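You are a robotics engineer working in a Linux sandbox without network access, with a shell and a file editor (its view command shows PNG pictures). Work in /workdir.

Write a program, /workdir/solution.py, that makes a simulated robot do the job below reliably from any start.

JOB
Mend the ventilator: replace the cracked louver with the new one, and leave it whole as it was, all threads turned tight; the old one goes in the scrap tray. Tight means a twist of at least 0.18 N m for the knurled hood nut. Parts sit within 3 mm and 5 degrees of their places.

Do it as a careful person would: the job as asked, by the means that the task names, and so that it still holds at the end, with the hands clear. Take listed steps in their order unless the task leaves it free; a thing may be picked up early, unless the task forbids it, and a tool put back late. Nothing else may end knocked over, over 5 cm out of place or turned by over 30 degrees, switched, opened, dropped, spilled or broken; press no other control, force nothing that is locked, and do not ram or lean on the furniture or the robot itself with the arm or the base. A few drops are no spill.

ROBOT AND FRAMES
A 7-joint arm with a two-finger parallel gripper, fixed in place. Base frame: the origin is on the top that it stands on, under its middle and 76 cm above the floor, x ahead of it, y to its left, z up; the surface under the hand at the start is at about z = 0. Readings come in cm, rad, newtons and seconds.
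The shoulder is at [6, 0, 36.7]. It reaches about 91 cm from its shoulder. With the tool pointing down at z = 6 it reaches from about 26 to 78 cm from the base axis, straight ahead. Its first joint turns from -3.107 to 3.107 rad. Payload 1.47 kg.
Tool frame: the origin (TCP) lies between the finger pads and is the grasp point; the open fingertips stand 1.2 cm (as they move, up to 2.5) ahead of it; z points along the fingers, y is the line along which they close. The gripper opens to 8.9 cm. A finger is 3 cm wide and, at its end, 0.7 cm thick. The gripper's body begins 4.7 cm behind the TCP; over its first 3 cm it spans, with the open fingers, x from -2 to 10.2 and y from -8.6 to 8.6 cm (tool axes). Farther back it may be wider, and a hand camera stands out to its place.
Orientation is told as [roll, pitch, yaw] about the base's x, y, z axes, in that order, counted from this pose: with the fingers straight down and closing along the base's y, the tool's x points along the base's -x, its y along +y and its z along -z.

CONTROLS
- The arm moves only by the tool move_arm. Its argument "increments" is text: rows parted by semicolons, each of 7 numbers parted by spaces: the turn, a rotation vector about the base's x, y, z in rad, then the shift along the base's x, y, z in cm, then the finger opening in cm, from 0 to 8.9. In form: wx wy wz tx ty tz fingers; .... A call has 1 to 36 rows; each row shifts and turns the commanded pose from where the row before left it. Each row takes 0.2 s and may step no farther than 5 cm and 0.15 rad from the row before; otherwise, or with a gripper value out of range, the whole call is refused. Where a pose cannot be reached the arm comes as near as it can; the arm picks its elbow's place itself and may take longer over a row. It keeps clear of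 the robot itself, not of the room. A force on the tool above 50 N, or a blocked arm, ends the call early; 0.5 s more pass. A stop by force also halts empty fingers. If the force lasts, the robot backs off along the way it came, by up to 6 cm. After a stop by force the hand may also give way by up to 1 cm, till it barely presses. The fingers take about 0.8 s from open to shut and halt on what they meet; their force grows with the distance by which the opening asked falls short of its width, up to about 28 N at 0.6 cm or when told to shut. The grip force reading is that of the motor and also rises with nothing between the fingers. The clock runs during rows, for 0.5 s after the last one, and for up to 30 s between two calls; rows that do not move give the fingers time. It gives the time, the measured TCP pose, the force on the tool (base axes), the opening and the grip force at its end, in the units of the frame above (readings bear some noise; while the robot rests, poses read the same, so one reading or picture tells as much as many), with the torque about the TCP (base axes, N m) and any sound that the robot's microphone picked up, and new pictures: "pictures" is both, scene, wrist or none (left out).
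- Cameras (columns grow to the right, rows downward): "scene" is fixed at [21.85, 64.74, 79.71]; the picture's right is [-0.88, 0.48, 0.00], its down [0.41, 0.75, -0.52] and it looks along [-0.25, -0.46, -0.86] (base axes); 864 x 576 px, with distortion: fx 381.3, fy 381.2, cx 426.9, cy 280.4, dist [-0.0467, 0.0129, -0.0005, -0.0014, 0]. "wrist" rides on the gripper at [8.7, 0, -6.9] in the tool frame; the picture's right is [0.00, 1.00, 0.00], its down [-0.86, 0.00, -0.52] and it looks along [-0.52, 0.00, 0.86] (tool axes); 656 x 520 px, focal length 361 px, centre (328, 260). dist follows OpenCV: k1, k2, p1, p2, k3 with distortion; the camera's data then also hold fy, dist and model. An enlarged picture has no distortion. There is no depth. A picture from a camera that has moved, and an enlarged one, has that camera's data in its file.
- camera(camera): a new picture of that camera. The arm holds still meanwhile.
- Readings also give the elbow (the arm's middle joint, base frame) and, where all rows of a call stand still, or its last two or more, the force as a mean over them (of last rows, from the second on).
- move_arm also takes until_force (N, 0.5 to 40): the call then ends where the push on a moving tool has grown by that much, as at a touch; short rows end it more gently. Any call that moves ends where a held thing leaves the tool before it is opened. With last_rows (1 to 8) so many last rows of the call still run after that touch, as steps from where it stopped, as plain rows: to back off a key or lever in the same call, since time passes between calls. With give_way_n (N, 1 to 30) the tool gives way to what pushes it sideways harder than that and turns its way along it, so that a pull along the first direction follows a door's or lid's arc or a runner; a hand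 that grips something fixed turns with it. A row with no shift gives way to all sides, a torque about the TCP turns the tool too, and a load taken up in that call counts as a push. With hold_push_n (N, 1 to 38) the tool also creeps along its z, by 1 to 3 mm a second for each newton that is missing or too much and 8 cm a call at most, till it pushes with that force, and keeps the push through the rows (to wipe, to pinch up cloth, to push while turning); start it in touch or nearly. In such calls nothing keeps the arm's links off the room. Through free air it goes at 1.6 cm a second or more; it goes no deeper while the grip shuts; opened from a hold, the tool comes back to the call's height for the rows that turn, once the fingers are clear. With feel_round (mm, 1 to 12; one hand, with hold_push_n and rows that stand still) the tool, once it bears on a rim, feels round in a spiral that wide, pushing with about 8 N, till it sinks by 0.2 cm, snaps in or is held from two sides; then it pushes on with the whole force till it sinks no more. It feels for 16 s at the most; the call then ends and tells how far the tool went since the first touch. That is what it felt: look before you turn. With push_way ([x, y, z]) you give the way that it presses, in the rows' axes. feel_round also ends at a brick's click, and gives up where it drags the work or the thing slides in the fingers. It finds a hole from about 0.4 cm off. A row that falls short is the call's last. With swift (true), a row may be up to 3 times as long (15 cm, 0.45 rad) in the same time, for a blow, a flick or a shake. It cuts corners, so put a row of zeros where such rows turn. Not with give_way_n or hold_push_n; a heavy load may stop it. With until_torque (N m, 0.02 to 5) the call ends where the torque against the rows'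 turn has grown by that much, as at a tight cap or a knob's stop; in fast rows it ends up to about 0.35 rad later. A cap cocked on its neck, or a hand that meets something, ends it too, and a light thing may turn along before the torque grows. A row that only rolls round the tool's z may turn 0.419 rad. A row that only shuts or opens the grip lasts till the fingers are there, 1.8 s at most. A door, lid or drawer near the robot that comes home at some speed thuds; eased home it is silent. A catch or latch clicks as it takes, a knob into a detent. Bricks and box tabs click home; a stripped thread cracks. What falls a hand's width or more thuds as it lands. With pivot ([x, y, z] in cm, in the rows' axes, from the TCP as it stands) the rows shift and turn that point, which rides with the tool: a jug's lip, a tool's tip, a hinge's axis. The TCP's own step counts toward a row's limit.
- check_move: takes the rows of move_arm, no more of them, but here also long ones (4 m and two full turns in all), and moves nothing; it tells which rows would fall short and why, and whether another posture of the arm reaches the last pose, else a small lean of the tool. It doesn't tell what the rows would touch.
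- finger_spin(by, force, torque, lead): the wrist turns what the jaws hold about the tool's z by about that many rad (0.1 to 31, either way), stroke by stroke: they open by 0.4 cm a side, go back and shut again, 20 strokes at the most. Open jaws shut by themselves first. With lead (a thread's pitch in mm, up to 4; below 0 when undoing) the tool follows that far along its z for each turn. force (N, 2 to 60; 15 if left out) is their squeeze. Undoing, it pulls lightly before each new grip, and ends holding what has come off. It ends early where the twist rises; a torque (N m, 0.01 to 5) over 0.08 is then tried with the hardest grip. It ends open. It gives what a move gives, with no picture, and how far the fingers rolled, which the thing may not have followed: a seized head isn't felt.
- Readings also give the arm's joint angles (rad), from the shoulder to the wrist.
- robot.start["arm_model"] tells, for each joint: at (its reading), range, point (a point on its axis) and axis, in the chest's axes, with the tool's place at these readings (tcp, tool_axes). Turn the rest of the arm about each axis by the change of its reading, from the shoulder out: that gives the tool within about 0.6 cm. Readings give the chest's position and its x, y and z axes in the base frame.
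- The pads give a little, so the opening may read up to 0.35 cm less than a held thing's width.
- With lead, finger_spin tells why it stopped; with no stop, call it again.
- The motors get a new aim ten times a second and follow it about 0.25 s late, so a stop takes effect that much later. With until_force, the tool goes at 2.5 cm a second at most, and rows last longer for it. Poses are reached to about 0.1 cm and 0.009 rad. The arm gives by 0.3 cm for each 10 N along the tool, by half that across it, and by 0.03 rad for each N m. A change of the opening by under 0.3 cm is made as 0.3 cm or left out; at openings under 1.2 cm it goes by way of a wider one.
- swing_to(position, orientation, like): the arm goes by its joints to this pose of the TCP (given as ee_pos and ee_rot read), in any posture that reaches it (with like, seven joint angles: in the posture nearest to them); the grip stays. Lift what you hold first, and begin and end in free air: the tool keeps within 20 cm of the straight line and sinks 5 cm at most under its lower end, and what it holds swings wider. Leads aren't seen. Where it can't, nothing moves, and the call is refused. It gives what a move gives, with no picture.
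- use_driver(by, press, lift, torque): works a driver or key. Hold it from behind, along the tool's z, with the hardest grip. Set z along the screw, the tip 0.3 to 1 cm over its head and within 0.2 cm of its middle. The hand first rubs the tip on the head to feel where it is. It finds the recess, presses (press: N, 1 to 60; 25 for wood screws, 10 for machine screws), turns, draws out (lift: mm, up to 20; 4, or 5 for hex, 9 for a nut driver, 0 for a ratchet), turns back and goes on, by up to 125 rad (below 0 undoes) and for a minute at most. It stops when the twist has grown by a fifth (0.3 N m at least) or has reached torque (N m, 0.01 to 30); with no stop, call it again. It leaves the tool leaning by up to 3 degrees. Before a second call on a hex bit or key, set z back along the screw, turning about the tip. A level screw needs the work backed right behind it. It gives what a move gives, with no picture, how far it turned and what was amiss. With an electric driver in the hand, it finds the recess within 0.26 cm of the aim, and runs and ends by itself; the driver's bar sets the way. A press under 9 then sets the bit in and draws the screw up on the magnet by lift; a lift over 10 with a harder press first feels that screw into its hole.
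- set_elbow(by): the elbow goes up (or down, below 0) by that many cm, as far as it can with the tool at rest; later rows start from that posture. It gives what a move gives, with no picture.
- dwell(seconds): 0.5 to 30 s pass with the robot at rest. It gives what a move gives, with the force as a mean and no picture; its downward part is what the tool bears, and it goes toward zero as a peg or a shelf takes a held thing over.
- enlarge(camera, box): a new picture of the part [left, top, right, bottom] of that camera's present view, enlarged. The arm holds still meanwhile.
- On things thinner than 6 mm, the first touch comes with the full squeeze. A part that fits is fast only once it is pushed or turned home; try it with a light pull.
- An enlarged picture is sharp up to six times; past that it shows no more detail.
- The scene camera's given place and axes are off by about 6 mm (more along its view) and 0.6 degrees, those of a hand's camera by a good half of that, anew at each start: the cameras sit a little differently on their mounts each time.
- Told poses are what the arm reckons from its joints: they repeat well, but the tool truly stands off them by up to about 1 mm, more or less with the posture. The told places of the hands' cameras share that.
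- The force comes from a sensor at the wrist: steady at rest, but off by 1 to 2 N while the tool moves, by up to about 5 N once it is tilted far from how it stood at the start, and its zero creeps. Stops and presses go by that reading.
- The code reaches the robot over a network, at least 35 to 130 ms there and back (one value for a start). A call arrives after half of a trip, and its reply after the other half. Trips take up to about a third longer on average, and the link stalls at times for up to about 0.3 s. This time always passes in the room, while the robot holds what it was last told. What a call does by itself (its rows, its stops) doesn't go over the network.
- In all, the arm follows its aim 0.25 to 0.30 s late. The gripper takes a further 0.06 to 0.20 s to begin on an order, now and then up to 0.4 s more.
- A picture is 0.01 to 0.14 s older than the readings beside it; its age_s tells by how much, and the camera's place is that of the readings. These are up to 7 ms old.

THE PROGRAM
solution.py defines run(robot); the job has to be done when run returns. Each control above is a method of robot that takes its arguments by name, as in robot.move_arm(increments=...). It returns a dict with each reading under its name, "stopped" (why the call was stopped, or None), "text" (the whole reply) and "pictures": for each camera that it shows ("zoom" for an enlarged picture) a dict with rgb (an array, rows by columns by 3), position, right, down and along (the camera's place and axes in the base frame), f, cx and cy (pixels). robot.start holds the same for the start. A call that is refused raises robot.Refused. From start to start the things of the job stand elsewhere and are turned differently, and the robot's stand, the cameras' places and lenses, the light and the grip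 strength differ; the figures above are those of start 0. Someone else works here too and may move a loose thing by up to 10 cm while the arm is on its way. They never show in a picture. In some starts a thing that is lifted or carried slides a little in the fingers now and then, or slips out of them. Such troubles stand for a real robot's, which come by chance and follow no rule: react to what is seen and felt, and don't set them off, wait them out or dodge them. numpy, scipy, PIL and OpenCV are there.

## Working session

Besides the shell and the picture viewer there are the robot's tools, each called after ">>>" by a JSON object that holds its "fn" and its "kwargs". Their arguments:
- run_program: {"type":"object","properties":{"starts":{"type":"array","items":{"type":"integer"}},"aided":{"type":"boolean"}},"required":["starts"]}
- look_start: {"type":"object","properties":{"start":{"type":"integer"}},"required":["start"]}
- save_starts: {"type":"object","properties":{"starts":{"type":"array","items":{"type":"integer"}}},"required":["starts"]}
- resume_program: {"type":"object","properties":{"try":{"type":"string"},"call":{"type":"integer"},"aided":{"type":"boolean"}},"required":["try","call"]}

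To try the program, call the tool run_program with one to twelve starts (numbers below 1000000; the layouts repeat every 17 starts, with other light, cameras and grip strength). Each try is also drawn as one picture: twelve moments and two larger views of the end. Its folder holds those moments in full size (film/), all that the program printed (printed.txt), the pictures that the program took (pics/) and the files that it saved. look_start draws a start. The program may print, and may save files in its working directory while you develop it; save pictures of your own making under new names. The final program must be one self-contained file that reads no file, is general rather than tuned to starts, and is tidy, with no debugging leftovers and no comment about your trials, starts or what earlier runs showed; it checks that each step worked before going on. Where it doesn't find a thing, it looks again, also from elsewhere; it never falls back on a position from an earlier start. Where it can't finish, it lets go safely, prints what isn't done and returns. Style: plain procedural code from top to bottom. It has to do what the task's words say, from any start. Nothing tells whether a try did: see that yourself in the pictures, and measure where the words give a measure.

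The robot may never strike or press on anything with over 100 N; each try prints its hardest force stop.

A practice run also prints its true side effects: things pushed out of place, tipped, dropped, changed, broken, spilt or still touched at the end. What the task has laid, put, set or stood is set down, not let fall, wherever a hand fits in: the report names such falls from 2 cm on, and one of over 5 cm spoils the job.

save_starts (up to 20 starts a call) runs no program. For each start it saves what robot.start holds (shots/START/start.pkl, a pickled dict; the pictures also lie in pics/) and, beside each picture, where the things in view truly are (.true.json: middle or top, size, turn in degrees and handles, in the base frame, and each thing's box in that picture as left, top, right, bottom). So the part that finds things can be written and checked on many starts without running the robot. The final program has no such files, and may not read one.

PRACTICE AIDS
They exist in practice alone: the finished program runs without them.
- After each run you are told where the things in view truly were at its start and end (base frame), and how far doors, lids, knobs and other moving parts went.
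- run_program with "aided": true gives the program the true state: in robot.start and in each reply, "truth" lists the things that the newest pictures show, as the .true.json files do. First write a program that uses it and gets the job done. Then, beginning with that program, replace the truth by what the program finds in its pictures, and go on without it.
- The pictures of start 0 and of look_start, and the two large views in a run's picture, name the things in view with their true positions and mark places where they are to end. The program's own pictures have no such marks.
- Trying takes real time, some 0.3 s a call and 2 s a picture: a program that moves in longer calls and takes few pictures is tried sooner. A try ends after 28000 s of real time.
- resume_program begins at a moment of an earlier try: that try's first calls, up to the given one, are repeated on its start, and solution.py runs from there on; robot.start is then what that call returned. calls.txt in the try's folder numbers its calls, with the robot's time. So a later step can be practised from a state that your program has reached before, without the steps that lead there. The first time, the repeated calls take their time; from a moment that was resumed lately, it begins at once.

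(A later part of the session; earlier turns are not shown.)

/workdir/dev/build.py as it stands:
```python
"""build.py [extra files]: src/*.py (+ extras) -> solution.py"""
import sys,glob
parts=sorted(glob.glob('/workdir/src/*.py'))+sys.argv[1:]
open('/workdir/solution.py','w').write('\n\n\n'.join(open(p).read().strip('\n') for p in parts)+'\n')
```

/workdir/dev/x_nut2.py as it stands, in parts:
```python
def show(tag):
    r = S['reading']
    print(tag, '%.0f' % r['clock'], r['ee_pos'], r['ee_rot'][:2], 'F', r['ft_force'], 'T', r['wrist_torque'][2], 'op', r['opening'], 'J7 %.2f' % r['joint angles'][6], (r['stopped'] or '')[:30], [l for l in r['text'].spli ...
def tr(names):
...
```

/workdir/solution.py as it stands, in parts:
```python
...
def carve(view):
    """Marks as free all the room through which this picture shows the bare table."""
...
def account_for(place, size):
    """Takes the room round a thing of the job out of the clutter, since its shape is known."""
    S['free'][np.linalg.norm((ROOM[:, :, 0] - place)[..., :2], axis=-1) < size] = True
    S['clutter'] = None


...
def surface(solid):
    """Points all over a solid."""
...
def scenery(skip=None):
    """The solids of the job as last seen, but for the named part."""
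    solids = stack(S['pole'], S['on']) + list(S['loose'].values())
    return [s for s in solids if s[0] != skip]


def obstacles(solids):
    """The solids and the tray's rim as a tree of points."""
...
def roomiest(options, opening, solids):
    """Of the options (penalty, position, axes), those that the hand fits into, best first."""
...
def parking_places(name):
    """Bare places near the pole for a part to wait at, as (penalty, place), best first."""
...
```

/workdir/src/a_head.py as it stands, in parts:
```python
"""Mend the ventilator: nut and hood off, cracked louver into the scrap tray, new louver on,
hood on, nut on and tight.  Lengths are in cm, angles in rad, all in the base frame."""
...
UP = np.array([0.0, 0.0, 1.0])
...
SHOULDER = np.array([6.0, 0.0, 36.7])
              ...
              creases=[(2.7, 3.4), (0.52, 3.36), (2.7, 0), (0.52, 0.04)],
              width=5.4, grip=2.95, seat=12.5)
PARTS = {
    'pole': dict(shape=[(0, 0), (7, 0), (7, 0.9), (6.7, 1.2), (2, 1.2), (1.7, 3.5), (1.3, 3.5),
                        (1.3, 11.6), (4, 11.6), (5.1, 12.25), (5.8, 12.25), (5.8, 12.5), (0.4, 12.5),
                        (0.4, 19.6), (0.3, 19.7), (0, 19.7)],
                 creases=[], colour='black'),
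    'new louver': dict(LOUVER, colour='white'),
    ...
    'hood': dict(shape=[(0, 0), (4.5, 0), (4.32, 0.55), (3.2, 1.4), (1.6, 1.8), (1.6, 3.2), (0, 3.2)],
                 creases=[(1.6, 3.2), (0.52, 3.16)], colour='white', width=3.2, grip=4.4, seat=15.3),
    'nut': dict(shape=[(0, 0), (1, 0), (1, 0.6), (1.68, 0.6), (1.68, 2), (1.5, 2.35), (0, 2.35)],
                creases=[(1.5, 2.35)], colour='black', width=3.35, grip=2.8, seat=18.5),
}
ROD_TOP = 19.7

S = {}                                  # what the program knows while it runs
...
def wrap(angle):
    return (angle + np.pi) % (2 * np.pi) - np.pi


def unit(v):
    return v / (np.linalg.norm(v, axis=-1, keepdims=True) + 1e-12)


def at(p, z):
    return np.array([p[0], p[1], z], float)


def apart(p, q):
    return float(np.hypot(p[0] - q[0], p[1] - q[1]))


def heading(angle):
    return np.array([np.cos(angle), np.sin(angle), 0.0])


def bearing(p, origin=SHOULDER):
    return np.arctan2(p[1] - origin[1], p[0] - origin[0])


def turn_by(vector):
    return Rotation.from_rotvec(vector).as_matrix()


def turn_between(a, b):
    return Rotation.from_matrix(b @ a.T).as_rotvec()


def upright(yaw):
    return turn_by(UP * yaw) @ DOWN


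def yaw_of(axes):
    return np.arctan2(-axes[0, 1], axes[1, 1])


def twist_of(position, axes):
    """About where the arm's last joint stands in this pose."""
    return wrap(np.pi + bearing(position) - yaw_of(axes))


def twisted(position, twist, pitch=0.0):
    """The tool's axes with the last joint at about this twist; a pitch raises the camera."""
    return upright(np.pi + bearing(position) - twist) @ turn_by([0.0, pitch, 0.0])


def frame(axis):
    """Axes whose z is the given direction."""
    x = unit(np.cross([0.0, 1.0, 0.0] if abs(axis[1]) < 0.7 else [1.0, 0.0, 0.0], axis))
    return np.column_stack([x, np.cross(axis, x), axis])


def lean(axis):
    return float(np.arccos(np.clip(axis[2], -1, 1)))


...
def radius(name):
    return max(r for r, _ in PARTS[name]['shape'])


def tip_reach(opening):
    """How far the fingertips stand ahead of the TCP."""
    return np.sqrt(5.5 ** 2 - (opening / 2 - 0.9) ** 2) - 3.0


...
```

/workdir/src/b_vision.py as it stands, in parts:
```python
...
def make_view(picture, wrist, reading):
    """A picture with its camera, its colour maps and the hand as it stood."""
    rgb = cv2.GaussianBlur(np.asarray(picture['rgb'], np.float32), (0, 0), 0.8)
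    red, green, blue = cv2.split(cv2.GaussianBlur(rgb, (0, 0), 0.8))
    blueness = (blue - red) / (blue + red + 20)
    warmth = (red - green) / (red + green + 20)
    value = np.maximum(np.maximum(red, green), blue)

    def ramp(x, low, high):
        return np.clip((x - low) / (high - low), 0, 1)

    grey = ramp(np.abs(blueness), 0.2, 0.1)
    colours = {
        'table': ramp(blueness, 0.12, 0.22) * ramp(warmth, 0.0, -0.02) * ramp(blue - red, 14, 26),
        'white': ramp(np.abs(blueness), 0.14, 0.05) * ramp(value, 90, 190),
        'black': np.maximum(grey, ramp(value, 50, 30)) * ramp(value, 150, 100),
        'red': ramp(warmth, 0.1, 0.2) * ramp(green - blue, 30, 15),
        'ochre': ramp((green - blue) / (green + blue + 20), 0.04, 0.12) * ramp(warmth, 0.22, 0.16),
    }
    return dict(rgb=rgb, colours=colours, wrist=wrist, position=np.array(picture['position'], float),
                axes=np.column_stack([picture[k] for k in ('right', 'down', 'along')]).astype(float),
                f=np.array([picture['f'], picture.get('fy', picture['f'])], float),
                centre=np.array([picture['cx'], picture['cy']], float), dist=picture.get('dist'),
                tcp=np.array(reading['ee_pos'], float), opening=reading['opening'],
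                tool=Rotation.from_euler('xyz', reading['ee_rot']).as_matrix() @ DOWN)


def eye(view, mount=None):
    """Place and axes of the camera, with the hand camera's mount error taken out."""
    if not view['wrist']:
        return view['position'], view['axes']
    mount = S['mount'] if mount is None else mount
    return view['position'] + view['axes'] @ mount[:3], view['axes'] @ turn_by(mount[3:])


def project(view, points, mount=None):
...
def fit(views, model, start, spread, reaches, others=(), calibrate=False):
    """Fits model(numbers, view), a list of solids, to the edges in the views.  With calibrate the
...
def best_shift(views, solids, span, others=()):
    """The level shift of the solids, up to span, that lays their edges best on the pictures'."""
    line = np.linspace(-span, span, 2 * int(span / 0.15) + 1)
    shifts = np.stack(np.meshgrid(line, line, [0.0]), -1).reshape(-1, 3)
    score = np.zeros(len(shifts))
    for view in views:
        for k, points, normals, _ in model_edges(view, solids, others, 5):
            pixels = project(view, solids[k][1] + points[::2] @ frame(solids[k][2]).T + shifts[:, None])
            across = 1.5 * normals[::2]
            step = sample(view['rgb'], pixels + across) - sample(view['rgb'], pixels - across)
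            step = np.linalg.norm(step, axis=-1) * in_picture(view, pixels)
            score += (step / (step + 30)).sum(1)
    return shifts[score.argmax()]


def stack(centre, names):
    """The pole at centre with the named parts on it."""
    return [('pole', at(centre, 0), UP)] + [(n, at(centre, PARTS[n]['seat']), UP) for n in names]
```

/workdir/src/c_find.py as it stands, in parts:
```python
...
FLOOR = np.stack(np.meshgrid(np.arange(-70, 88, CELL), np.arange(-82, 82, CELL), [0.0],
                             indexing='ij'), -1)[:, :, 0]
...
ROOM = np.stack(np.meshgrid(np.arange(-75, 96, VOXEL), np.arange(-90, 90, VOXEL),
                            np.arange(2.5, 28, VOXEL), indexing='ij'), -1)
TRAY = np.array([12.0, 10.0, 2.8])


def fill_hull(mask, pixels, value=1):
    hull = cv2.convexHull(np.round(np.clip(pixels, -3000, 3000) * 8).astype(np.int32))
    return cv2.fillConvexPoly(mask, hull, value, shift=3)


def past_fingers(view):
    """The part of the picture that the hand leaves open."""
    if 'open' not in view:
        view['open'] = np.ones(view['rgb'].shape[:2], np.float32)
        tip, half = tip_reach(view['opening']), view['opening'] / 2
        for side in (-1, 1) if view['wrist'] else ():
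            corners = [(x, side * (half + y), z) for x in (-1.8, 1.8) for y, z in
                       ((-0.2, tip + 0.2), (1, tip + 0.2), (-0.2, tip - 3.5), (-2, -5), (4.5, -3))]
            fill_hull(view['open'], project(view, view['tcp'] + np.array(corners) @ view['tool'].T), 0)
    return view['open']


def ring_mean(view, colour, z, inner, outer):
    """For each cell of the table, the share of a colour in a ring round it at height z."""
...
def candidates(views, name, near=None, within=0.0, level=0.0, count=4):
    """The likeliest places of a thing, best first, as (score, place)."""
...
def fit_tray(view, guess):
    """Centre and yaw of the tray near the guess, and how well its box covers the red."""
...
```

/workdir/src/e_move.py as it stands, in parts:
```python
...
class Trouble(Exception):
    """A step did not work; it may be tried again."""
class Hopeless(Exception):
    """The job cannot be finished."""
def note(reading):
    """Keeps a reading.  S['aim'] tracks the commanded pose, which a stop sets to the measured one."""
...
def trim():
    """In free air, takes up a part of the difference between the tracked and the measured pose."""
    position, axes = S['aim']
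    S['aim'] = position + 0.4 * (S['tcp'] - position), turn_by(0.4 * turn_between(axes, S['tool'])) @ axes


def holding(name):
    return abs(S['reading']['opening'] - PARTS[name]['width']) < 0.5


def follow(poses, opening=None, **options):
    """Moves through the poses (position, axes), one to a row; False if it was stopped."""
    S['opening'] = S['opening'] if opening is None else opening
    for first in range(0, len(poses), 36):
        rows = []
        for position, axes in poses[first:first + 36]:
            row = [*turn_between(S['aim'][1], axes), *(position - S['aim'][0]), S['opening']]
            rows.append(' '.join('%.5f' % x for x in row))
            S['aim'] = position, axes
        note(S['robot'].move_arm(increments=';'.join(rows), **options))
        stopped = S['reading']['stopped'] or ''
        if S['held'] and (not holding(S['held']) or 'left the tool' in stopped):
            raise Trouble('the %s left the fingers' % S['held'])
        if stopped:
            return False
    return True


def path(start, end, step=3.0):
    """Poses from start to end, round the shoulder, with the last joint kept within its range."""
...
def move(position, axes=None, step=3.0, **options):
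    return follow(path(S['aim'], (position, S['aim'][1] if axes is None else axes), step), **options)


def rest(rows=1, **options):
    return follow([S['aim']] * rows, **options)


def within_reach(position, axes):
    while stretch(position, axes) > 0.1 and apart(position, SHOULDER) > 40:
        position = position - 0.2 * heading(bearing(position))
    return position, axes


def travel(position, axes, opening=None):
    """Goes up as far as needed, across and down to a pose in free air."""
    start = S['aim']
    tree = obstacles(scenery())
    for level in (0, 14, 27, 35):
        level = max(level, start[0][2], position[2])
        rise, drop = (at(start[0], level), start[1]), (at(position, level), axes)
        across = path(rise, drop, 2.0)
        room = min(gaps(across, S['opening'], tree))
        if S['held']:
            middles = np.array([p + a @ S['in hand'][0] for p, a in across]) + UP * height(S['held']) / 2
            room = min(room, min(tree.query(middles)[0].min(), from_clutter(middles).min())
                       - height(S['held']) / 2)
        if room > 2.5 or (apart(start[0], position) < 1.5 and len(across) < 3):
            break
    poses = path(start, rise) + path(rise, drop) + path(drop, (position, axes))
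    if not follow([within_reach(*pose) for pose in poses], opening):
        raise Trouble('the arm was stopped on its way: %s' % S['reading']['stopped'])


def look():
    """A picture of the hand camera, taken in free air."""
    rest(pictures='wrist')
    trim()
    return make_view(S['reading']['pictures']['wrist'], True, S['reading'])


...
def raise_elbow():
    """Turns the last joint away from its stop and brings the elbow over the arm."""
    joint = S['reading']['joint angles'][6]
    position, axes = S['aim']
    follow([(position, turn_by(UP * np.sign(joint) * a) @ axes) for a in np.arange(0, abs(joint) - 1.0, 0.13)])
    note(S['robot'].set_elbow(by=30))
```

View /tmp/m.png

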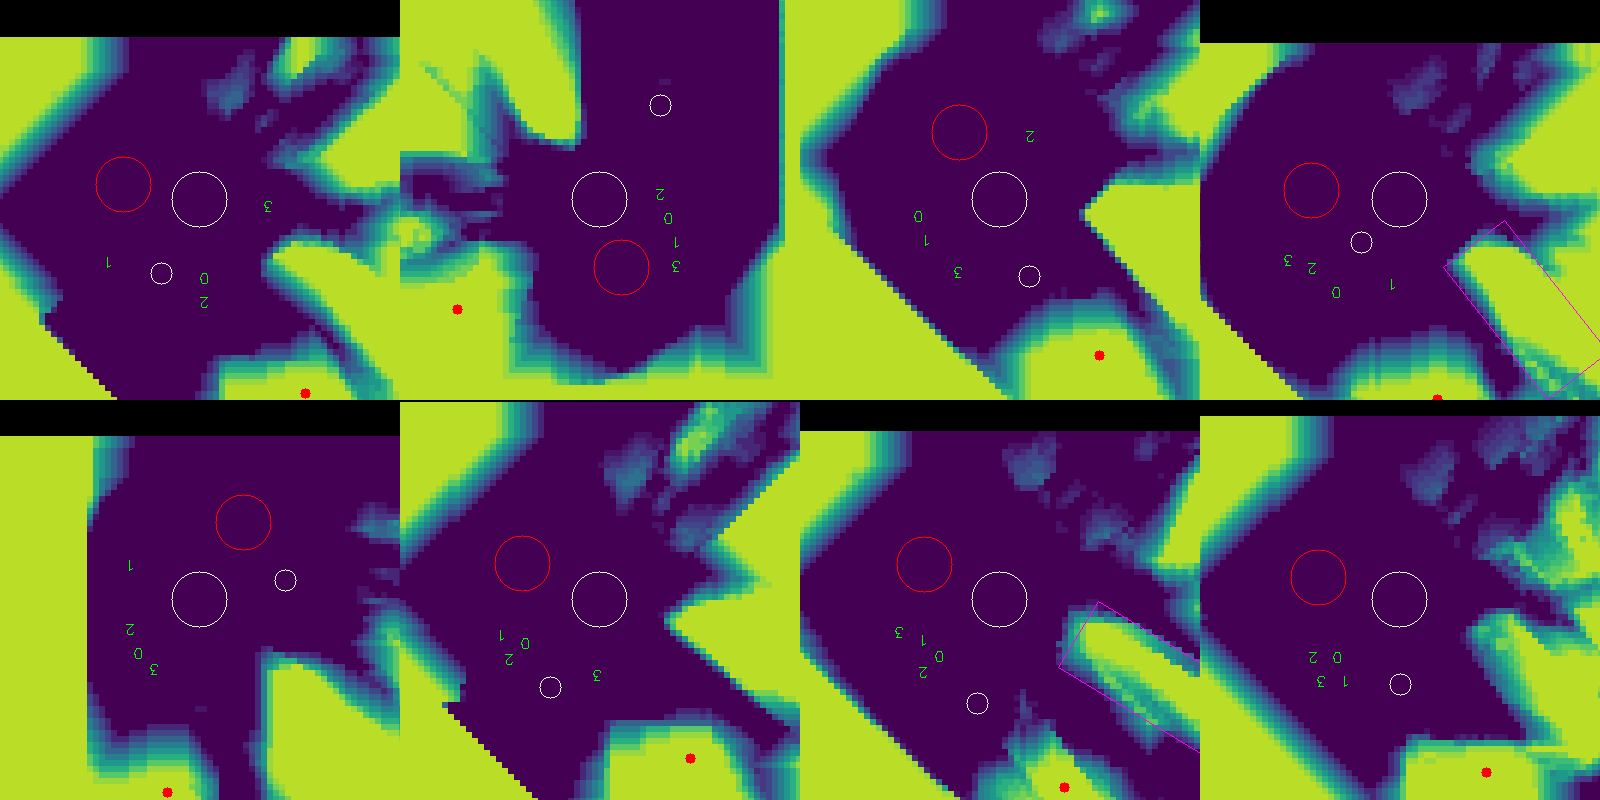

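```bash
cd /workdir; python3 - <<'E'
s=open('src/a_head.py').read()
s=s.replace("x = unit(np.cross([0.0, 1.0, 0.0] if abs(axis[1]) < 0.7 else [1.0, 0.0, 0.0], axis))","x = unit(np.cross([0.0, 1.0, 0.0] if abs(axis[2]) > 0.75 else UP, axis))")
s=s.replace("width=5.4, grip=2.95, seat=12.5","width=5.4, grip=2.95, waist=1.7, seat=12.5")
s=s.replace("colour='white', width=3.2, grip=4.4, seat=15.3)","colour='white',\n                 width=3.2, grip=4.35, waist=2.5, seat=15.3)")
s=s.replace("width=3.35, grip=2.8, seat=18.5","width=3.35, grip=2.8, waist=1.35, seat=18.5")
s=s.replace("ROD_TOP = 19.7\n","""ASSEMBLY = ['cracked louver', 'hood', 'nut']
ROD_TOP = 19.7
NUT_LOOSE = 19.2                        # the nut's foot where it rests on the start of the thread
LEAD = 0.125 / (2 * np.pi)              # the thread's rise for each rad
SWING = 2.3                             # the last joint turns from -SWING to SWING in a stroke
TIGHT = 0.35                            # N m; well over the 0.18 asked
PITCHES = (-0.45, 0.9)                  # how far the tool can lean near the table, camera down and up
""")
open('src/a_head.py','w').write(s)
s=open('src/b_vision.py').read()
s=s.replace('''    """The level shift of the solids, up to span, that lays their edges best on the pictures'."""''','''    """The level shift of the solids, up to span, that lays their edges best on the pictures',
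    and how well it does."""''')
s=s.replace("    score = np.zeros(len(shifts))\n","    score, count = np.zeros(len(shifts)), 10\n")
s=s.replace("            score += (step / (step + 30)).sum(1)\n    return shifts[score.argmax()]","            score += (step / (step + 30)).sum(1)\n            count += step.shape[1]\n    return shifts[score.argmax()], score.max() / count")
open('src/b_vision.py','w').write(s)
s=open('src/e_move.py').read()
s=s.replace('''        note(S['robot'].move_arm(increments=';'.join(rows), **options))
''','''        try:
            note(S['robot'].move_arm(increments=';'.join(rows), **options))
        except S['robot'].Refused as refusal:
            S['aim'] = S['tcp'], S['tool']
            raise Trouble('a move was refused: %s' % refusal)
''')
s=s.replace('''    start = S['aim']
    tree = obstacles(scenery())
''','''    if abs(wrap(S['reading']['joint angles'][6] - twist_of(*S['aim']))) > 0.25 and lean(-S['tool'][:, 2]) < 0.2:
        note(S['robot'].set_elbow(by=30))
    start = S['aim']
    tree = obstacles(scenery())
''')
s=s.replace('''def look():''','''def feel_down(position, force=3.0):
    """Goes gently down toward a position; gives how far above it a touch stopped the tool."""
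    axes = S['aim'][1]
    for stage, step in ((position + 1.3 * UP, 0.45), (position, 0.15)):
        while S['tcp'][2] > stage[2] + 0.15:
            before = S['tcp'][2]
            if move(stage, axes, step, until_force=force):
                break
            if before - S['tcp'][2] < 0.15 or S['tcp'][2] < position[2] + 0.9:
                return S['tcp'][2] - position[2]
    return 0.0


def look():''')
open('src/e_move.py','w').write(s)
E
cat > src/f_sight.py <<'E'
# ---------------------------------------------------------------- sighting the things of the job

def held_solid():
    foot, axis = S['in hand']
    return S['held'], S['tcp'] + S['tool'] @ foot, S['tool'] @ axis


def held_skew():
    """The pitch of the tool at which the held part stands upright."""
    return np.arctan2(S['in hand'][1][0], -S['in hand'][1][2])


def middle_of(solid):
    return solid[1] + solid[2] * PARTS[solid[0]]['waist']


def posed(name, middle, axis):
    return name, middle - axis * PARTS[name]['waist'], axis


def depth(name, axis):
    """How far a part reaches down from its middle."""
    r, z = np.array(PARTS[name]['shape'], float).T
    return np.max(r * np.hypot(axis[0], axis[1]) - (z - PARTS[name]['waist']) * axis[2])


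def refit(views, solid, spread, others, axes=np.eye(3)):
    """Fits a part, as (quality, solid).  The spread frees its shifts along and turns about the axes."""
    free = np.nonzero(spread)[0]

    def model(numbers, view=None):
        change = np.zeros(6)
        change[free] = numbers
        return [posed(solid[0], middle_of(solid) + axes @ change[:3], turn_by(axes @ change[3:]) @ solid[2])]

    numbers, quality = fit(views, model, 0.0 * free, np.array(spread)[free], [8, 5, 3, 2, 2], others)
    return quality, model(numbers)[0]


def best_of(fits):
    return max(fits, key=lambda found: found[0], default=(0.0, None))


def sight_held(view):
    """Measures how the held part sits between the pads."""
    name, foot, axis = held_solid()
    tool = S['tool']
    quality, solid = refit([view], (name, foot, axis), [0.5, 0, 0.5], [], tool)
    if quality < 0.7:
        starts = [(name, foot + x * tool[:, 0] - z * UP, axis) for x in (-0.5, 0, 0.5) for z in (0, 0.6, 1.2, 1.8)]
        quality, solid = best_of([refit([view], start, [0.5, 0, 0.5], [], tool) for start in starts])
    turns = (0,) if quality > 0.7 else (-0.5, -0.25, 0, 0.25, 0.5)
    starts = [posed(name, middle_of(solid), turn_by(tool[:, 1] * a) @ solid[2]) for a in turns]
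    turned = best_of([refit([view], start, [0.5, 0, 0.5, 0, 0.2], [], tool) for start in starts])
    log('held', name, quality, tool.T @ (solid[1] - S['tcp']), 'turned', turned[0], tool.T @ (turned[1][1] - S['tcp']), tool.T @ turned[1][2])
    if turned[0] > quality + 0.05:
        quality, solid = turned
    if quality < 0.4:
        raise Trouble('the %s does not show between the fingers' % name)
    S['in hand'] = tool.T @ (solid[1] - S['tcp']), tool.T @ solid[2]


def sight_pole(view):
    """Brings the pole's place up to date; gives how far off it was."""
    held = [held_solid()] if S['held'] else []
    thing = 'ventilator' if 'hood' in S['on'] else 'pole'
    for attempt in range(3):
        guess = S['pole']
        if attempt == 2:
            guess = (candidates([view], thing, guess, 14, count=1) or [(0, guess)])[0][1]
        if attempt:
            guess = guess + best_shift([view], stack(guess, S['on']), 3.0, held)[0]
        centre, quality = fit([view], lambda n, _: stack(n, S['on']), guess[:2], [1, 1], [6, 3, 2, 2], held)
        log('pole', centre, quality)
        if quality > 0.5:
            off, S['pole'] = apart(centre, S['pole']), at(centre, 0)
            return off
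    raise Trouble('the pole does not show where it should')


def height_on_rod(view, name):
    """The height of a part's foot on the rod, or None if it is not there."""
    starts = [(name, at(S['pole'], PARTS[name]['seat'] + z), UP) for z in (0, 0.6)]
    quality, solid = best_of([refit([view], start, [0, 0, 0.5], scenery(name)) for start in starts])
    log('on rod', name, quality, solid[1][2])
    return solid[1][2] if quality > 0.5 else None


def in_tray(place, margin=0.0):
    if not S['tray']:
        return False
    centre, yaw = S['tray']
    return bool(np.all(np.abs((place - centre) @ turn_by(UP * yaw))[:2] < TRAY[:2] / 2 - margin))


def standing(views, name, near, within, count=2):
    """The best fit of a part that stands upright on the table or in the tray."""
    others, fits = scenery(name), []
    for _, place in candidates(views, name, near, within, count=count):
        foot = at(place, TRAY_FLOOR * in_tray(place))
        foot = foot + best_shift(views, [(name, foot, UP)], 1.5, others)[0]
        fits.append(refit(views, (name, foot, UP), [1, 1], others))
    return best_of(fits)


def sight_part(view, name):
    """Brings a loose part's pose up to date; gives how far off it was, or None if it is not seen."""
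    last = S['loose'][name]
    level = lean(last[2]) < 0.05
    quality, solid = refit([view], last, [1, 1] if level else [1, 1, 0, 0, 0, 0.1], scenery(name))
    if quality < 0.7 and level:
        quality, solid = best_of([(quality, solid), standing([view], name, last[1], 13)])
    log('part', name, quality, solid[1], solid[2])
    if quality < 0.55:
        S['last seen'][name] = S['loose'].pop(name)[1]
        return None
    S['loose'][name] = solid
    return apart(solid[1], last[1])


def sight_tray(views, near=None):
    """Brings the tray's place up to date; False if these views do not show it well."""
    for _, place in candidates(views, 'tray', near, 16, count=2):
        centre, yaw, quality = max((fit_tray(view, place) for view in views), key=lambda found: found[2])
        log('tray', centre, yaw, quality)
        if quality > 0.88:
            S['tray'] = centre, yaw
            account_for(centre, 10.5)
            return True
    return False


def overviews(place):
    """Views all round from high up: over the place first, then over the pole and on a ring round it."""
    ring = [S['pole'] + 22 * heading(bearing(S['pole']) + a) for a in (1.6, -1.6, 2.6, -2.6, 0.6, -0.6)]
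    for centre in [place] + [p for p in [S['pole']] + ring if apart(p, place) > 6]:
        position = at(SHOULDER + np.clip(apart(centre, SHOULDER), 32, 62) * heading(bearing(centre)), 38)
        views = []
        for twist in np.array([2.1, 0, -2.1]) * (1 if twist_of(*S['aim']) > 0 else -1):
            travel(position, twisted(position, twist))
            views.append(look())
            carve(views[-1])
        yield views


def find_tray(place):
    if not any(sight_tray(views) for views in overviews(place)):
        raise Hopeless('the scrap tray is not to be seen')


def tumbled(views, name, place, level):
    """The best fit of a part that may lie in any way near a place."""
    others = scenery(name)
    ways = [UP, -UP] + [heading(a) for a in np.arange(12) * np.pi / 6]
    starts = []
    for _, spot in candidates(views, name, place, 5, level, 1):
        for axis in ways:
            solid = posed(name, at(spot, level + depth(name, axis)), axis)
            shift, score = best_shift(views, [solid], 1.8, others)
            starts.append((score, (name, solid[1] + shift, axis)))
    starts = starts[:2] + sorted(starts[2:], key=lambda start: -start[0])[:4]
    fits = [refit(views, solid, [1, 1, 0.5, 0.2, 0.2], others, frame(solid[2])) for _, solid in starts]
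    fits = [refit(views, solid, [1, 1, 0.5, 0.2, 0.2], others, frame(solid[2])) for _, solid in fits]
    log('tumbled', name, [(round(q, 2), *middle_of(s).round(1), *s[2].round(2)) for q, s in fits])
    return best_of([(quality + 0.05 * (solid[2][2] > 0.8), solid) for quality, solid in fits])


def examine(name, place, level):
    """Looks closely from two sides at what lies at a place, and keeps it if it is the part."""
    options = [(0.2 * z, *within_reach(at(place, level + z), twisted(place, twist)))
               for z in (11, 17, 24, 32) for twist in np.arange(-2.4, 2.5, 0.4)]
    poses = [pose for _, *pose in roomiest(options, 8.9, scenery(name))]
    poses = poses[:1] + [p for p in poses if abs(wrap(yaw_of(p[1]) - yaw_of(poses[0][1]))) > 1.1][:1]
    views = []
    for pose in poses:
        travel(*pose, 8.9)
        views.append(look())
    quality, solid = tumbled(views, name, place, level) if views else (0.0, None)
    if quality > 0.55:
        S['loose'][name] = (name, solid[1], UP) if lean(solid[2]) < 0.07 else solid
        account_for(solid[1], radius(name) + 3)
    return quality > 0.55


def find(name):
    """Searches for a part whose place is not known: on the rod, on the plate, on the table."""
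    last = S['last seen'].get(name, S['pole'])
    tried = [solid[1] for solid in S['loose'].values()]
    for views in overviews(last):
        if apart(views[0]['tcp'], S['pole']) < 15:
            sight_pole(views[-1])
            if sum(height_on_rod(view, name) is not None for view in views) >= 2:
                S['on'].append(name)
                return
        spots = [(score, place, 0.0) for score, place in candidates(views, name, last, 45, count=6)]
        spots += [(score - 0.1, place, PLATE) for score, place in candidates(views, name, S['pole'], 6, PLATE, 1)]
        spots = sorted(spots, key=lambda spot: 0.01 * apart(spot[1], last) - spot[0])
        log('spots', [(round(s, 2), *p[:2], l) for s, p, l in spots])
        for _, place, level in [s for s in spots if all(apart(s[1], p) > 2 for p in tried)][:2]:
            if examine(name, place, level):
                return
            tried.append(place)
    raise Hopeless('the %s is not to be seen' % name)


def spot_ventilator(views):
    """The ventilator's rough place, from these views or from a sweep over the table."""
    first, level = bearing(S['tcp']), max(S['tcp'][2], 44)
    for turn in (0, 0.6, -0.6, 1.2, -1.2, None):
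        for score, place in candidates(views, 'ventilator', count=1):
            if score > 0.85:
                return place
        if turn is not None:
            position = at(SHOULDER + 42 * heading(np.clip(first + turn, -2.2, 2.2)), level)
            views = []
            for twist in (2.1, 0, -2.1):
                move(position, twisted(position, twist))
                views.append(look())
    raise Hopeless('the ventilator is not to be seen')


def survey():
    """Finds the ventilator, the tray and the new louver, maps the free room, and measures how the
    hand camera sits on its mount."""
    start = S['robot'].start
    views = [make_view(start['pictures'][camera], camera == 'wrist', start) for camera in ('scene', 'wrist')]
    for view in views:
        carve(view)
    raise_elbow()
    spread = [2, 2, 0.3, 0.3, 0.3, 0.006, 0.006, 0.006]
    for _ in range(3):
        centre, views = spot_ventilator(views[-2:]), []
        for k, twist in enumerate(np.linspace(SWING, -SWING, 4) * (1 if twist_of(*S['aim']) > 0 else -1)):
            position = at(centre, 46) + twisted(centre, twist)[:, 1] * 6 * (-1) ** k
            move(*within_reach(position, twisted(position, twist)))
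            views.append(look())
        S['mount'] = np.zeros(6)
        centre = spot_ventilator(views)
        centre = centre + best_shift(views, stack(centre, ASSEMBLY), 2.5)[0]
        numbers, quality = fit(views, lambda n, _: stack(n, ASSEMBLY), [*centre[:2], *S['mount']], spread,
                               [10, 6, 3, 2, 2], calibrate=True)
        if quality > 0.7:
            break
    else:
        raise Hopeless('the ventilator does not look as it should')
    S['pole'] = at(numbers, 0)
    for twist in np.array([1.57, -1.57]) * (1 if twist_of(*S['aim']) > 0 else -1):
        move(at(S['pole'], 26), twisted(S['pole'], twist))
        views.append(look())
    kept = S['mount']
    numbers, quality = fit(views, lambda n, _: stack(n, ASSEMBLY), [*numbers[:2], *kept], spread, [5, 3, 2, 2],
                           calibrate=True)
    log('mount', numbers, quality)
    if quality < 0.7:
        S['mount'] = kept
    sight_pole(views[-1])
    for view in views:
        carve(view)
    account_for(S['pole'], 10)
    if not sight_tray(views[:4]):
        find_tray(S['pole'])
    quality, solid = standing(views[:4], 'new louver', S['pole'], 45, 4)
    log('new louver', quality, solid)
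    if quality > 0.55:
        S['loose']['new louver'] = solid
        account_for(solid[1], 6)
    else:
        find('new louver')
E
cat > src/g_job.py <<'E'
# ---------------------------------------------------------------- taking and putting

def spread_for(name):
    return PARTS[name]['width'] + 2.6


def choose(options, opening, name):
    """The roomiest of the poses (penalty, position, axes) that the arm can take."""
    for _, position, axes in roomiest(options, opening, scenery(name))[:12]:
        if lean(-axes[:, 2]) < 0.2 or in_reach(position, axes):
            return position, axes
    raise Trouble('there is no room for the hand at the %s' % name)


def in_reach(position, axes):
    poses = [S['aim']] + path(S['aim'], (at(position, 30), axes), 12) + [(position, axes)]
    poses = poses[::len(poses) // 30 + 1] + poses[-1:]
    rows = [' '.join('%.5f' % x for x in (*turn_between(a, b), *(q - p), S['opening']))
            for (p, a), (q, b) in zip(poses, poses[1:])]
    return 'would fall short' not in S['robot'].check_move(increments=';'.join(rows))


def shut_on(solid):
    """Shuts the fingers on a part and notes how it sits in them."""
    name, foot, axis = solid
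    rest(4, opening=0.0)
    if not holding(name):
        rest(3)
    if not holding(name):
        rest(3, opening=spread_for(name))
        raise Trouble('the fingers missed the %s' % name)
    S['held'] = name
    S['in hand'] = (S['tool'].T @ (foot - S['tcp'])) * [1, 0, 1], unit((S['tool'].T @ axis) * [1, 0, 1])


def let_go(opening):
    S['held'] = None
    rest(3, opening=opening)


def grip_place(solid, axes):
    """Where the TCP goes to grip a part with the tool in these axes."""
    name, _, axis = solid
    back = PARTS[name]['grip'] - PARTS[name]['waist']
    position = middle_of(solid) - axes[:, 2] * back
    ground = middle_of(solid)[2] - depth(name, axis)
    tips = position[2] + axes[2, 2] * tip_reach(PARTS[name]['width']) - 1.5 * abs(axes[2, 0])
    return position + UP * max(ground + 0.3 - tips, 0)


def grips(solid):
    """The ways to grip a loose part, as (penalty, position, axes).  One that has tumbled is gripped
    so that it can be set down more upright."""
    name, foot, axis = solid
    if abs(axis[2]) > 0.99:
        yaws = np.pi + bearing(foot) - np.arange(-2.4, 2.5, 0.2)
    else:
        yaws = np.arctan2(axis[1], axis[0]) + np.array([0, np.pi])
    options = []
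    for yaw in yaws:
        for pitch in np.arange(PITCHES[0], PITCHES[1] + 0.01, 0.15):
            axes = upright(yaw) @ turn_by([0, pitch, 0])
            skew = np.arctan2(axis @ axes[:, 0], -axis @ axes[:, 2])
            left = abs(skew - np.clip(skew, *PITCHES))
            penalty = 12 * left + 4 * abs(skew) * (lean(axis) < 0.8) + 2 * abs(pitch) + 2 * (abs(skew) > 0.2)
            options.append((penalty, grip_place(solid, axes), axes))
    best = min(option[0] for option in options)
    return [option for option in options if option[0] < best + 7]


def pick_up(name):
    """Grips a loose part and lifts it a little."""
    position, axes = choose(grips(S['loose'][name]), spread_for(name), name)
    travel(position - 5 * axes[:, 2], axes, spread_for(name))
    off = sight_part(look(), name)
    if off is None or off > 1.0:
        raise Trouble('the %s is not where it was' % name)
    position = grip_place(S['loose'][name], axes)
    move(position - 4 * axes[:, 2], axes)
    if not move(position, axes, 0.5, until_force=5) and np.linalg.norm(S['tcp'] - position) > 0.4:
        raise Trouble('the fingers met something on their way to the %s' % name)
    shut_on(S['loose'][name])
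    del S['loose'][name]
    move(position - 2.5 * axes[:, 2] + 2.5 * UP, axes, 1.5)


def poses_on_rod(name, offset, pitch=0.0):
    """Poses that put the given point of the tool at a part's seat, at any twist."""
    seat = at(S['pole'], PARTS[name]['seat'])
    return [(0.0, seat - axes @ offset, axes) for axes in (twisted(seat, t, pitch) for t in np.arange(-2.4, 2.5, 0.2))]


def take_off(name):
    """Lifts the top part off the rod."""
    if name == 'nut':
        unscrew()
    else:
        grip = PARTS[name]['grip']
        _, axes = choose(poses_on_rod(name, grip * UP), spread_for(name), name)
        travel(at(S['pole'], 24.5), axes, spread_for(name))
        if sight_pole(look()) > 1.0:
            raise Trouble('the pole is not where it was')
        position = at(S['pole'], PARTS[name]['seat'] + grip)
        move(at(position, 23.5), axes)
        if not move(position, axes, 0.5, until_force=5) and S['tcp'][2] > position[2] + 0.4:
            raise Trouble('the fingers met something on their way to the %s' % name)
        shut_on((name, at(position, PARTS[name]['seat']), UP))
    S['on'].remove(name)
    position, axes = S['aim']
    clear = at(position, ROD_TOP + 0.8 + PARTS[name]['grip'])
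    if not any(move(clear, axes, 0.5, until_force=7) for _ in range(3)):
        S['on'].append(name)
        raise Trouble('the %s sticks on the rod' % name)
    move(clear + 2.7 * UP, axes, 1.5)


def take(name):
    """Takes a part from wherever it is, so that it is held about square."""
    for _ in range(5):
        if not S['held']:
            if name not in S['on'] and name not in S['loose']:
                find(name)
            (take_off if name in S['on'] else pick_up)(name)
        sight_held(look())
        if abs(held_skew()) < (0.06 if name == 'nut' else 0.2):
            return
        park(name)
    raise Trouble('the %s cannot be gripped square' % name)


def standing_poses(place, yaws):
    """Poses that set the held part down at a place, as upright as can be."""
    name, (foot, axis) = S['held'], S['in hand']
    middle = middle_of((name, foot, axis))
    options = []
    for extra in (0, 0.15, -0.15, 0.3):
        for yaw in yaws:
            axes = upright(yaw) @ turn_by([0, np.clip(held_skew() + extra, *PITCHES), 0])
            position = place + UP * depth(name, axes @ axis) - axes @ middle
            options.append((20 * abs(extra), position, axes))
    return options


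def set_down(position, axes, opening):
    """Lowers the held part till it stands, lets go of it and looks where it stays."""
    name = S['held']
    move(position + 4 * UP, axes)
    above = feel_down(position - 0.8 * UP) - 0.8
    log('set down', name, above)
    if above > 2.2:
        raise Trouble('the %s met something on its way down' % name)
    _, foot, axis = held_solid()
    let_go(opening)
    level = foot[2] + PARTS[name]['waist'] * axis[2] - depth(name, axis) - max(above, 0)
    S['last seen'][name] = foot
    move(S['aim'][0] - 5 * axes[:, 2], axes, 1.5)
    if lean(axis) < 0.5:
        S['loose'][name] = name, at(middle_of((name, foot, axis)), TRAY_FLOOR * in_tray(foot)), UP
        if sight_part(look(), name) is not None:
            return
    if not examine(name, foot, 0.0):
        raise Trouble('the %s is not where it was set down' % name)


def park(name):
    """Sets the held part down on a bare piece of the table."""
    options = []
    for penalty, place in parking_places(name):
        yaws = np.pi + bearing(place) - np.arange(-2.4, 2.5, 0.4)
        options += [(penalty + extra, *pose) for extra, *pose in standing_poses(place, yaws) if extra == 0]
    position, axes = choose(options, spread_for(name), name)
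    travel(position + 6 * UP, axes)
    set_down(position, axes, spread_for(name))


def scrap(name):
    """Sets the held part down in the middle of the tray."""
    opening = PARTS[name]['width'] + 1.2
    for level in (24, 8, 8, 8):
        centre, yaw = S['tray']
        yaws = [yaw + side * np.pi / 2 + a for side in (-1, 1) for a in np.arange(-0.9, 1.0, 0.15)]
        position, axes = choose(standing_poses(at(centre, TRAY_FLOOR), yaws), opening, name)
        travel(position + level * UP, axes)
        if not sight_tray([look()], centre):
            find_tray(centre)
        elif level == 8 and apart(S['tray'][0], centre) < 1.0:
            break
    else:
        raise Trouble('the tray does not stay in its place')
    set_down(position + S['tray'][0] - centre, axes, opening)
    if not in_tray(middle_of(S['loose'][name]), 2.5):
        raise Trouble('the %s is not in the tray' % name)


def put_on(name):
    """Threads the held part on the rod and lowers it to its seat; the nut is screwed tight."""
    seat = NUT_LOOSE if name == 'nut' else PARTS[name]['seat']
    options = poses_on_rod(name, S['in hand'][0], held_skew())
    _, axes = choose(options[:2] if name == 'nut' else options, spread_for(name), name)

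    def over_rod(z):
        return at(S['pole'], z) - axes @ S['in hand'][0]

    travel(over_rod(ROD_TOP + 3.5), axes)
    for miss in (0, 0.15, -0.15, 0.3, -0.3):
        view = look()
        sight_held(view)
        if sight_pole(view) > 1.0 or abs(held_skew()) > (0.06 if name == 'nut' else 0.2):
            raise Trouble('the %s or the pole has shifted' % name)
        axes = upright(yaw_of(axes)) @ turn_by([0, held_skew(), 0])
        move(over_rod(ROD_TOP + 2.5) + miss * axes[:, 0], axes)
        above = feel_down(over_rod(seat - 0.6) + miss * axes[:, 0], 4.0) - 0.6
        log('put on', name, above)
        if above < (0.3 if name == 'nut' else 0.6):
            break
        move(at(S['aim'][0], over_rod(ROD_TOP + 3.5)[2]), axes, 1.0)
    else:
        raise Trouble('the %s does not go on the rod' % name)
    if name == 'nut':
        screw_on()
    else:
        S['on'].append(name)
        let_go(spread_for(name))
    move(at(S['aim'][0], 25.5), step=1.5)
    view = look()
    level = height_on_rod(view, name)
    if level is None:
        S['on'].remove(name)
        S['last seen'][name] = S['pole']
    if level is None or abs(level - PARTS[name]['seat']) > 0.3:
        raise Trouble('the %s is not on its seat' % name)


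# ---------------------------------------------------------------- the nut

def stroke(level, start, end, lead=0.0, step=0.4, **options):
    """Turns the hand about the pole's axis from one twist to another; it sinks by lead for each rad."""
    twists = np.linspace(start, end, int(np.ceil(abs(end - start) / step)) + 1)
    poses = [(at(S['pole'], level - lead * (t - start)), twisted(S['pole'], t)) for t in twists]
    return follow(path(S['aim'], poses[0]) + poses[1:], **options)


def open_and_return(level, twist):
    let_go(5.0)
    stroke(level, twist_of(*S['aim']), twist)
    trim()


def sight_nut():
    """Brings the pole's place up to date; gives the height of the nut's foot."""
    view = look()
    if sight_pole(view) > 1.0:
        raise Trouble('the pole is not where it was')
    level = height_on_rod(view, 'nut')
    if level is None:
        S['on'].remove('nut')
        S['last seen']['nut'] = S['pole']
        raise Trouble('the nut is not on the rod')
    return level


def grip_nut(foot, twist):
    position, axes = at(S['pole'], foot + PARTS['nut']['grip']), twisted(S['pole'], twist)
    if S['tcp'][2] < position[2] + 1:
        move(position, axes)
    elif not move(position, axes, 0.5, until_force=5):
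        raise Trouble('the fingers met something on their way to the nut')
    shut_on(('nut', at(position, foot), UP))
    return position[2]


def nut_is_free():
    """Tries the held nut with a light pull."""
    position, axes = S['aim']
    return move(position + 0.45 * UP, axes, 0.075, until_force=3)


def unscrew():
    """Turns the nut off its thread, stroke by stroke, and ends holding it."""
    travel(at(S['pole'], 25.5), twisted(S['pole'], SWING), 5.0)
    for count in range(18):
        if count % 3 == 0:
            foot = sight_nut()
        level = grip_nut(foot, SWING)
        if count == 0:
            stroke(level, SWING, SWING - 0.4, LEAD, 0.1)
        if not stroke(level, twist_of(*S['aim']), -SWING, LEAD):
            raise Trouble('the nut does not turn')
        foot += 2 * SWING * LEAD
        if foot > NUT_LOOSE - 0.15 and nut_is_free():
            return
        open_and_return(level + 2 * SWING * LEAD, SWING)
    raise Trouble('the nut does not come off')


def twist_felt():
    return S['reading']['wrist_torque'][2]


def turn_tight(level, zero):
    """Turns the nut on in small steps from where it met resistance; True once it is tight."""
    twists = []
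    twist = twist_of(*S['aim'])
    while twist < SWING + 0.3 and len(twists) < 14:
        stroke(level, twist, twist + 0.05)
        twist += 0.05
        twists.append(twist_felt() - zero)
        log('tight', twists[-1])
        if twists[-1] >= TIGHT or sum(t > 0.24 for t in twists) >= 6:
            return True
        if len(twists) > 4 and max(twists) < 0.08:
            break
    return False


def screw_on():
    """Turns the held nut from the start of its thread down till it is tight, and lets go of it."""
    foot, level = NUT_LOOSE, S['tcp'][2] - 0.03
    S['pole'] = at(S['aim'][0], 0)
    stroke(level, twist_of(*S['aim']), SWING, LEAD, until_torque=0.12)
    if nut_is_free():
        raise Trouble('the nut has not caught its thread')
    S['on'].append('nut')
    for count in range(20):
        open_and_return(level, -SWING)
        foot = sight_nut() if count % 3 == 0 else foot - 2 * SWING * LEAD
        zero = twist_felt()
        level = grip_nut(max(foot, PARTS['nut']['seat']), -SWING)
        step = 0.4 if foot > PARTS['nut']['seat'] + 0.2 else 0.15
        if not stroke(level, -SWING, SWING, LEAD, step, until_torque=0.12) and turn_tight(S['tcp'][2], zero):
            return let_go(6.0)
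        level = S['aim'][0][2]
    raise Trouble('the nut does not get tight')


# ---------------------------------------------------------------- the job

def recover():
    """After a step that failed: gives up a part that is gone or fast, and backs off."""
    name = S['held']
    gone = name and not holding(name)
    if gone:
        S['last seen'][name] = at(S['tcp'], 0)
        S['loose'].pop(name, None)
        S['on'] = [n for n in S['on'] if n != name]
    if gone or name in S['on']:
        let_go(spread_for(name))
    position, axes = S['aim']
    clear = ROD_TOP + 7 if apart(position, S['pole']) < 4 else min(position[2] + 4, 38)
    move(position - axes[:, 2] * max(clear - position[2], 0), axes, 1.0)


def bring(name, put):
    """Takes a part and puts it where it belongs, trying again where a step fails."""
    for attempt in range(10):
        try:
            if attempt:
                recover()
            take(name)
            return put(name)
        except Trouble as trouble:
            print('Trying again:', trouble)
    raise Hopeless('the %s could not be brought to its place' % name)


def withdraw():
    """Sets down what is held and takes the hand up and clear."""
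    try:
        if S['held']:
            recover()
        if S['held']:
            park(S['held'])
        position, axes = S['aim']
        move(*within_reach(at(position, max(position[2], 36)), axes))
    except Trouble as trouble:
        print('The hand could not be taken clear:', trouble)


def run(robot):
    S.clear()
    S.update({'robot': robot, 'opening': 8.9, 'held': None, 'mount': np.zeros(6), 'pole': np.zeros(3),
              'on': list(ASSEMBLY), 'loose': {}, 'last seen': {}, 'tray': None, 'clutter': None,
              'free': np.zeros(ROOM.shape[:3], bool), 'bare': np.zeros(FLOOR.shape[:2], bool)})
    note(robot.start)
    steps = [('nut', park, 'take the nut off'), ('hood', park, 'take the hood off'),
             ('cracked louver', scrap, 'put the cracked louver in the scrap tray'),
             ('new louver', put_on, 'put the new louver on'), ('hood', put_on, 'put the hood on'),
             ('nut', put_on, 'screw the nut on tight')]
    try:
        survey()
        while steps:
            bring(*steps[0][:2])
            steps.pop(0)
        print('The ventilator is mended.')
    except (Trouble, Hopeless) as reason:
        print('Stopped: %s. Not done: %s.' % (reason, '; '.join(step[2] for step in steps)))
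    withdraw()
E
python3 - <<'E'
s=open('/workdir/src/c_find.py').read()
s=s.replace("TRAY = np.array([12.0, 10.0, 2.8])\n","TRAY = np.array([12.0, 10.0, 2.8])\nTRAY_FLOOR = 0.4\n")
s=s.replace('''            fill_hull(view['open'], project(view, view['tcp'] + np.array(corners) @ view['tool'].T), 0)
''','''            fill_hull(view['open'], project(view, view['tcp'] + np.array(corners) @ view['tool'].T), 0)
        if view['held']:
            fill_hull(view['open'], project(view, surface(view['held'])), 0)
            view['open'] = cv2.erode(view['open'], np.ones((9, 9), np.uint8))
''')
open('/workdir/src/c_find.py','w').write(s)
s=open('/workdir/src/a_head.py').read()
s=s.replace("ROD_TOP = 19.7\n","PLATE = 12.5\nROD_TOP = 19.7\n")
open('/workdir/src/a_head.py','w').write(s)
s=open('/workdir/src/b_vision.py').read()
s=s.replace("opening=reading['opening'],\n","opening=reading['opening'],\n                held=held_solid() if wrist and S.get('held') else None,\n")
open('/workdir/src/b_vision.py','w').write(s)
E
cat > dev/log.py <<'E'
def log(*items):
    def text(x):
        if isinstance(x, (float, np.floating)): return '%.2f' % x
        if isinstance(x, (np.ndarray, list, tuple)): return '[' + ' '.join(map(text, x)) + ']'
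        return str(x)
    with open('log.txt', 'a') as f:
        f.write('%.0f ' % S['reading']['clock'] + ' '.join(map(text, items)) + '\n')
E
sed -i "s/            print('Trying again:', trouble)/            print('Trying again:', trouble)\n            log('TROUBLE', trouble, S['tcp'], S['reading']['opening'], S['reading']['stopped'])/" src/g_job.py
python3 dev/build.py dev/log.py; python3 -m pyflakes solution.py 2>/dev/null; python3 -c "import ast;ast.parse(open('solution.py').read())"; wc solution.py
```

```text
 1423  8160 62203 solution.py
```

>>> {"fn": "run_program", "kwargs": {"starts": [3]}}

```text
start 3: the program ran to its end; ended at 715 s after 333 calls; force stops 0; side effects: none; picture: runs/015_start3/film.png
truly, at the start (base frame, cm): cover pole middle [45.0, 25.2, 9.9], turned -126.0 degrees; louver middle [25.8, 17.6, 1.7], turned -16.0 degrees; rain hood middle [45.0, 25.2, 16.9], turned -126.0 degrees; knurled hood nut middle [45.0, 25.2, 19.7], turned -126.0 degrees; cracked louver middle [45.0, 25.2, 14.2], turned -126.0 degrees; scrap tray top [61.9, 35.0, 0.4], turned -135.0 degrees
truly, at the end (base frame, cm): cover pole middle [45.1, 25.1, 9.9], turned -125.0 degrees; louver middle [45.1, 25.0, 14.2], turned 47.0 degrees; rain hood middle [45.1, 25.0, 16.9], turned -126.0 degrees; knurled hood nut middle [44.0, 5.8, 1.2], turned -59.0 degrees; cracked louver middle [61.8, 35.1, 2.1], turned -178.0 degrees; scrap tray top [61.9, 35.0, 0.4], turned -135.0 degrees; cover pole leaflet middle [32.5, -16.7, 13.3], turned -141.0 degrees
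Trying again: the nut is not on the rod
Trying again: the nut is not on the rod
Trying again: the nut has not caught its thread
Trying again: the nut has not caught its thread
Trying again: the nut has not caught its thread
Trying again: the nut left the fingers
Trying again: the nut is not where it was
Trying again: the nut is not where it was
Trying again: the nut is not where it was
Trying again: the nut is not where it was
Stopped: the nut could not be brought to its place. Not done: screw the nut on tight.
```

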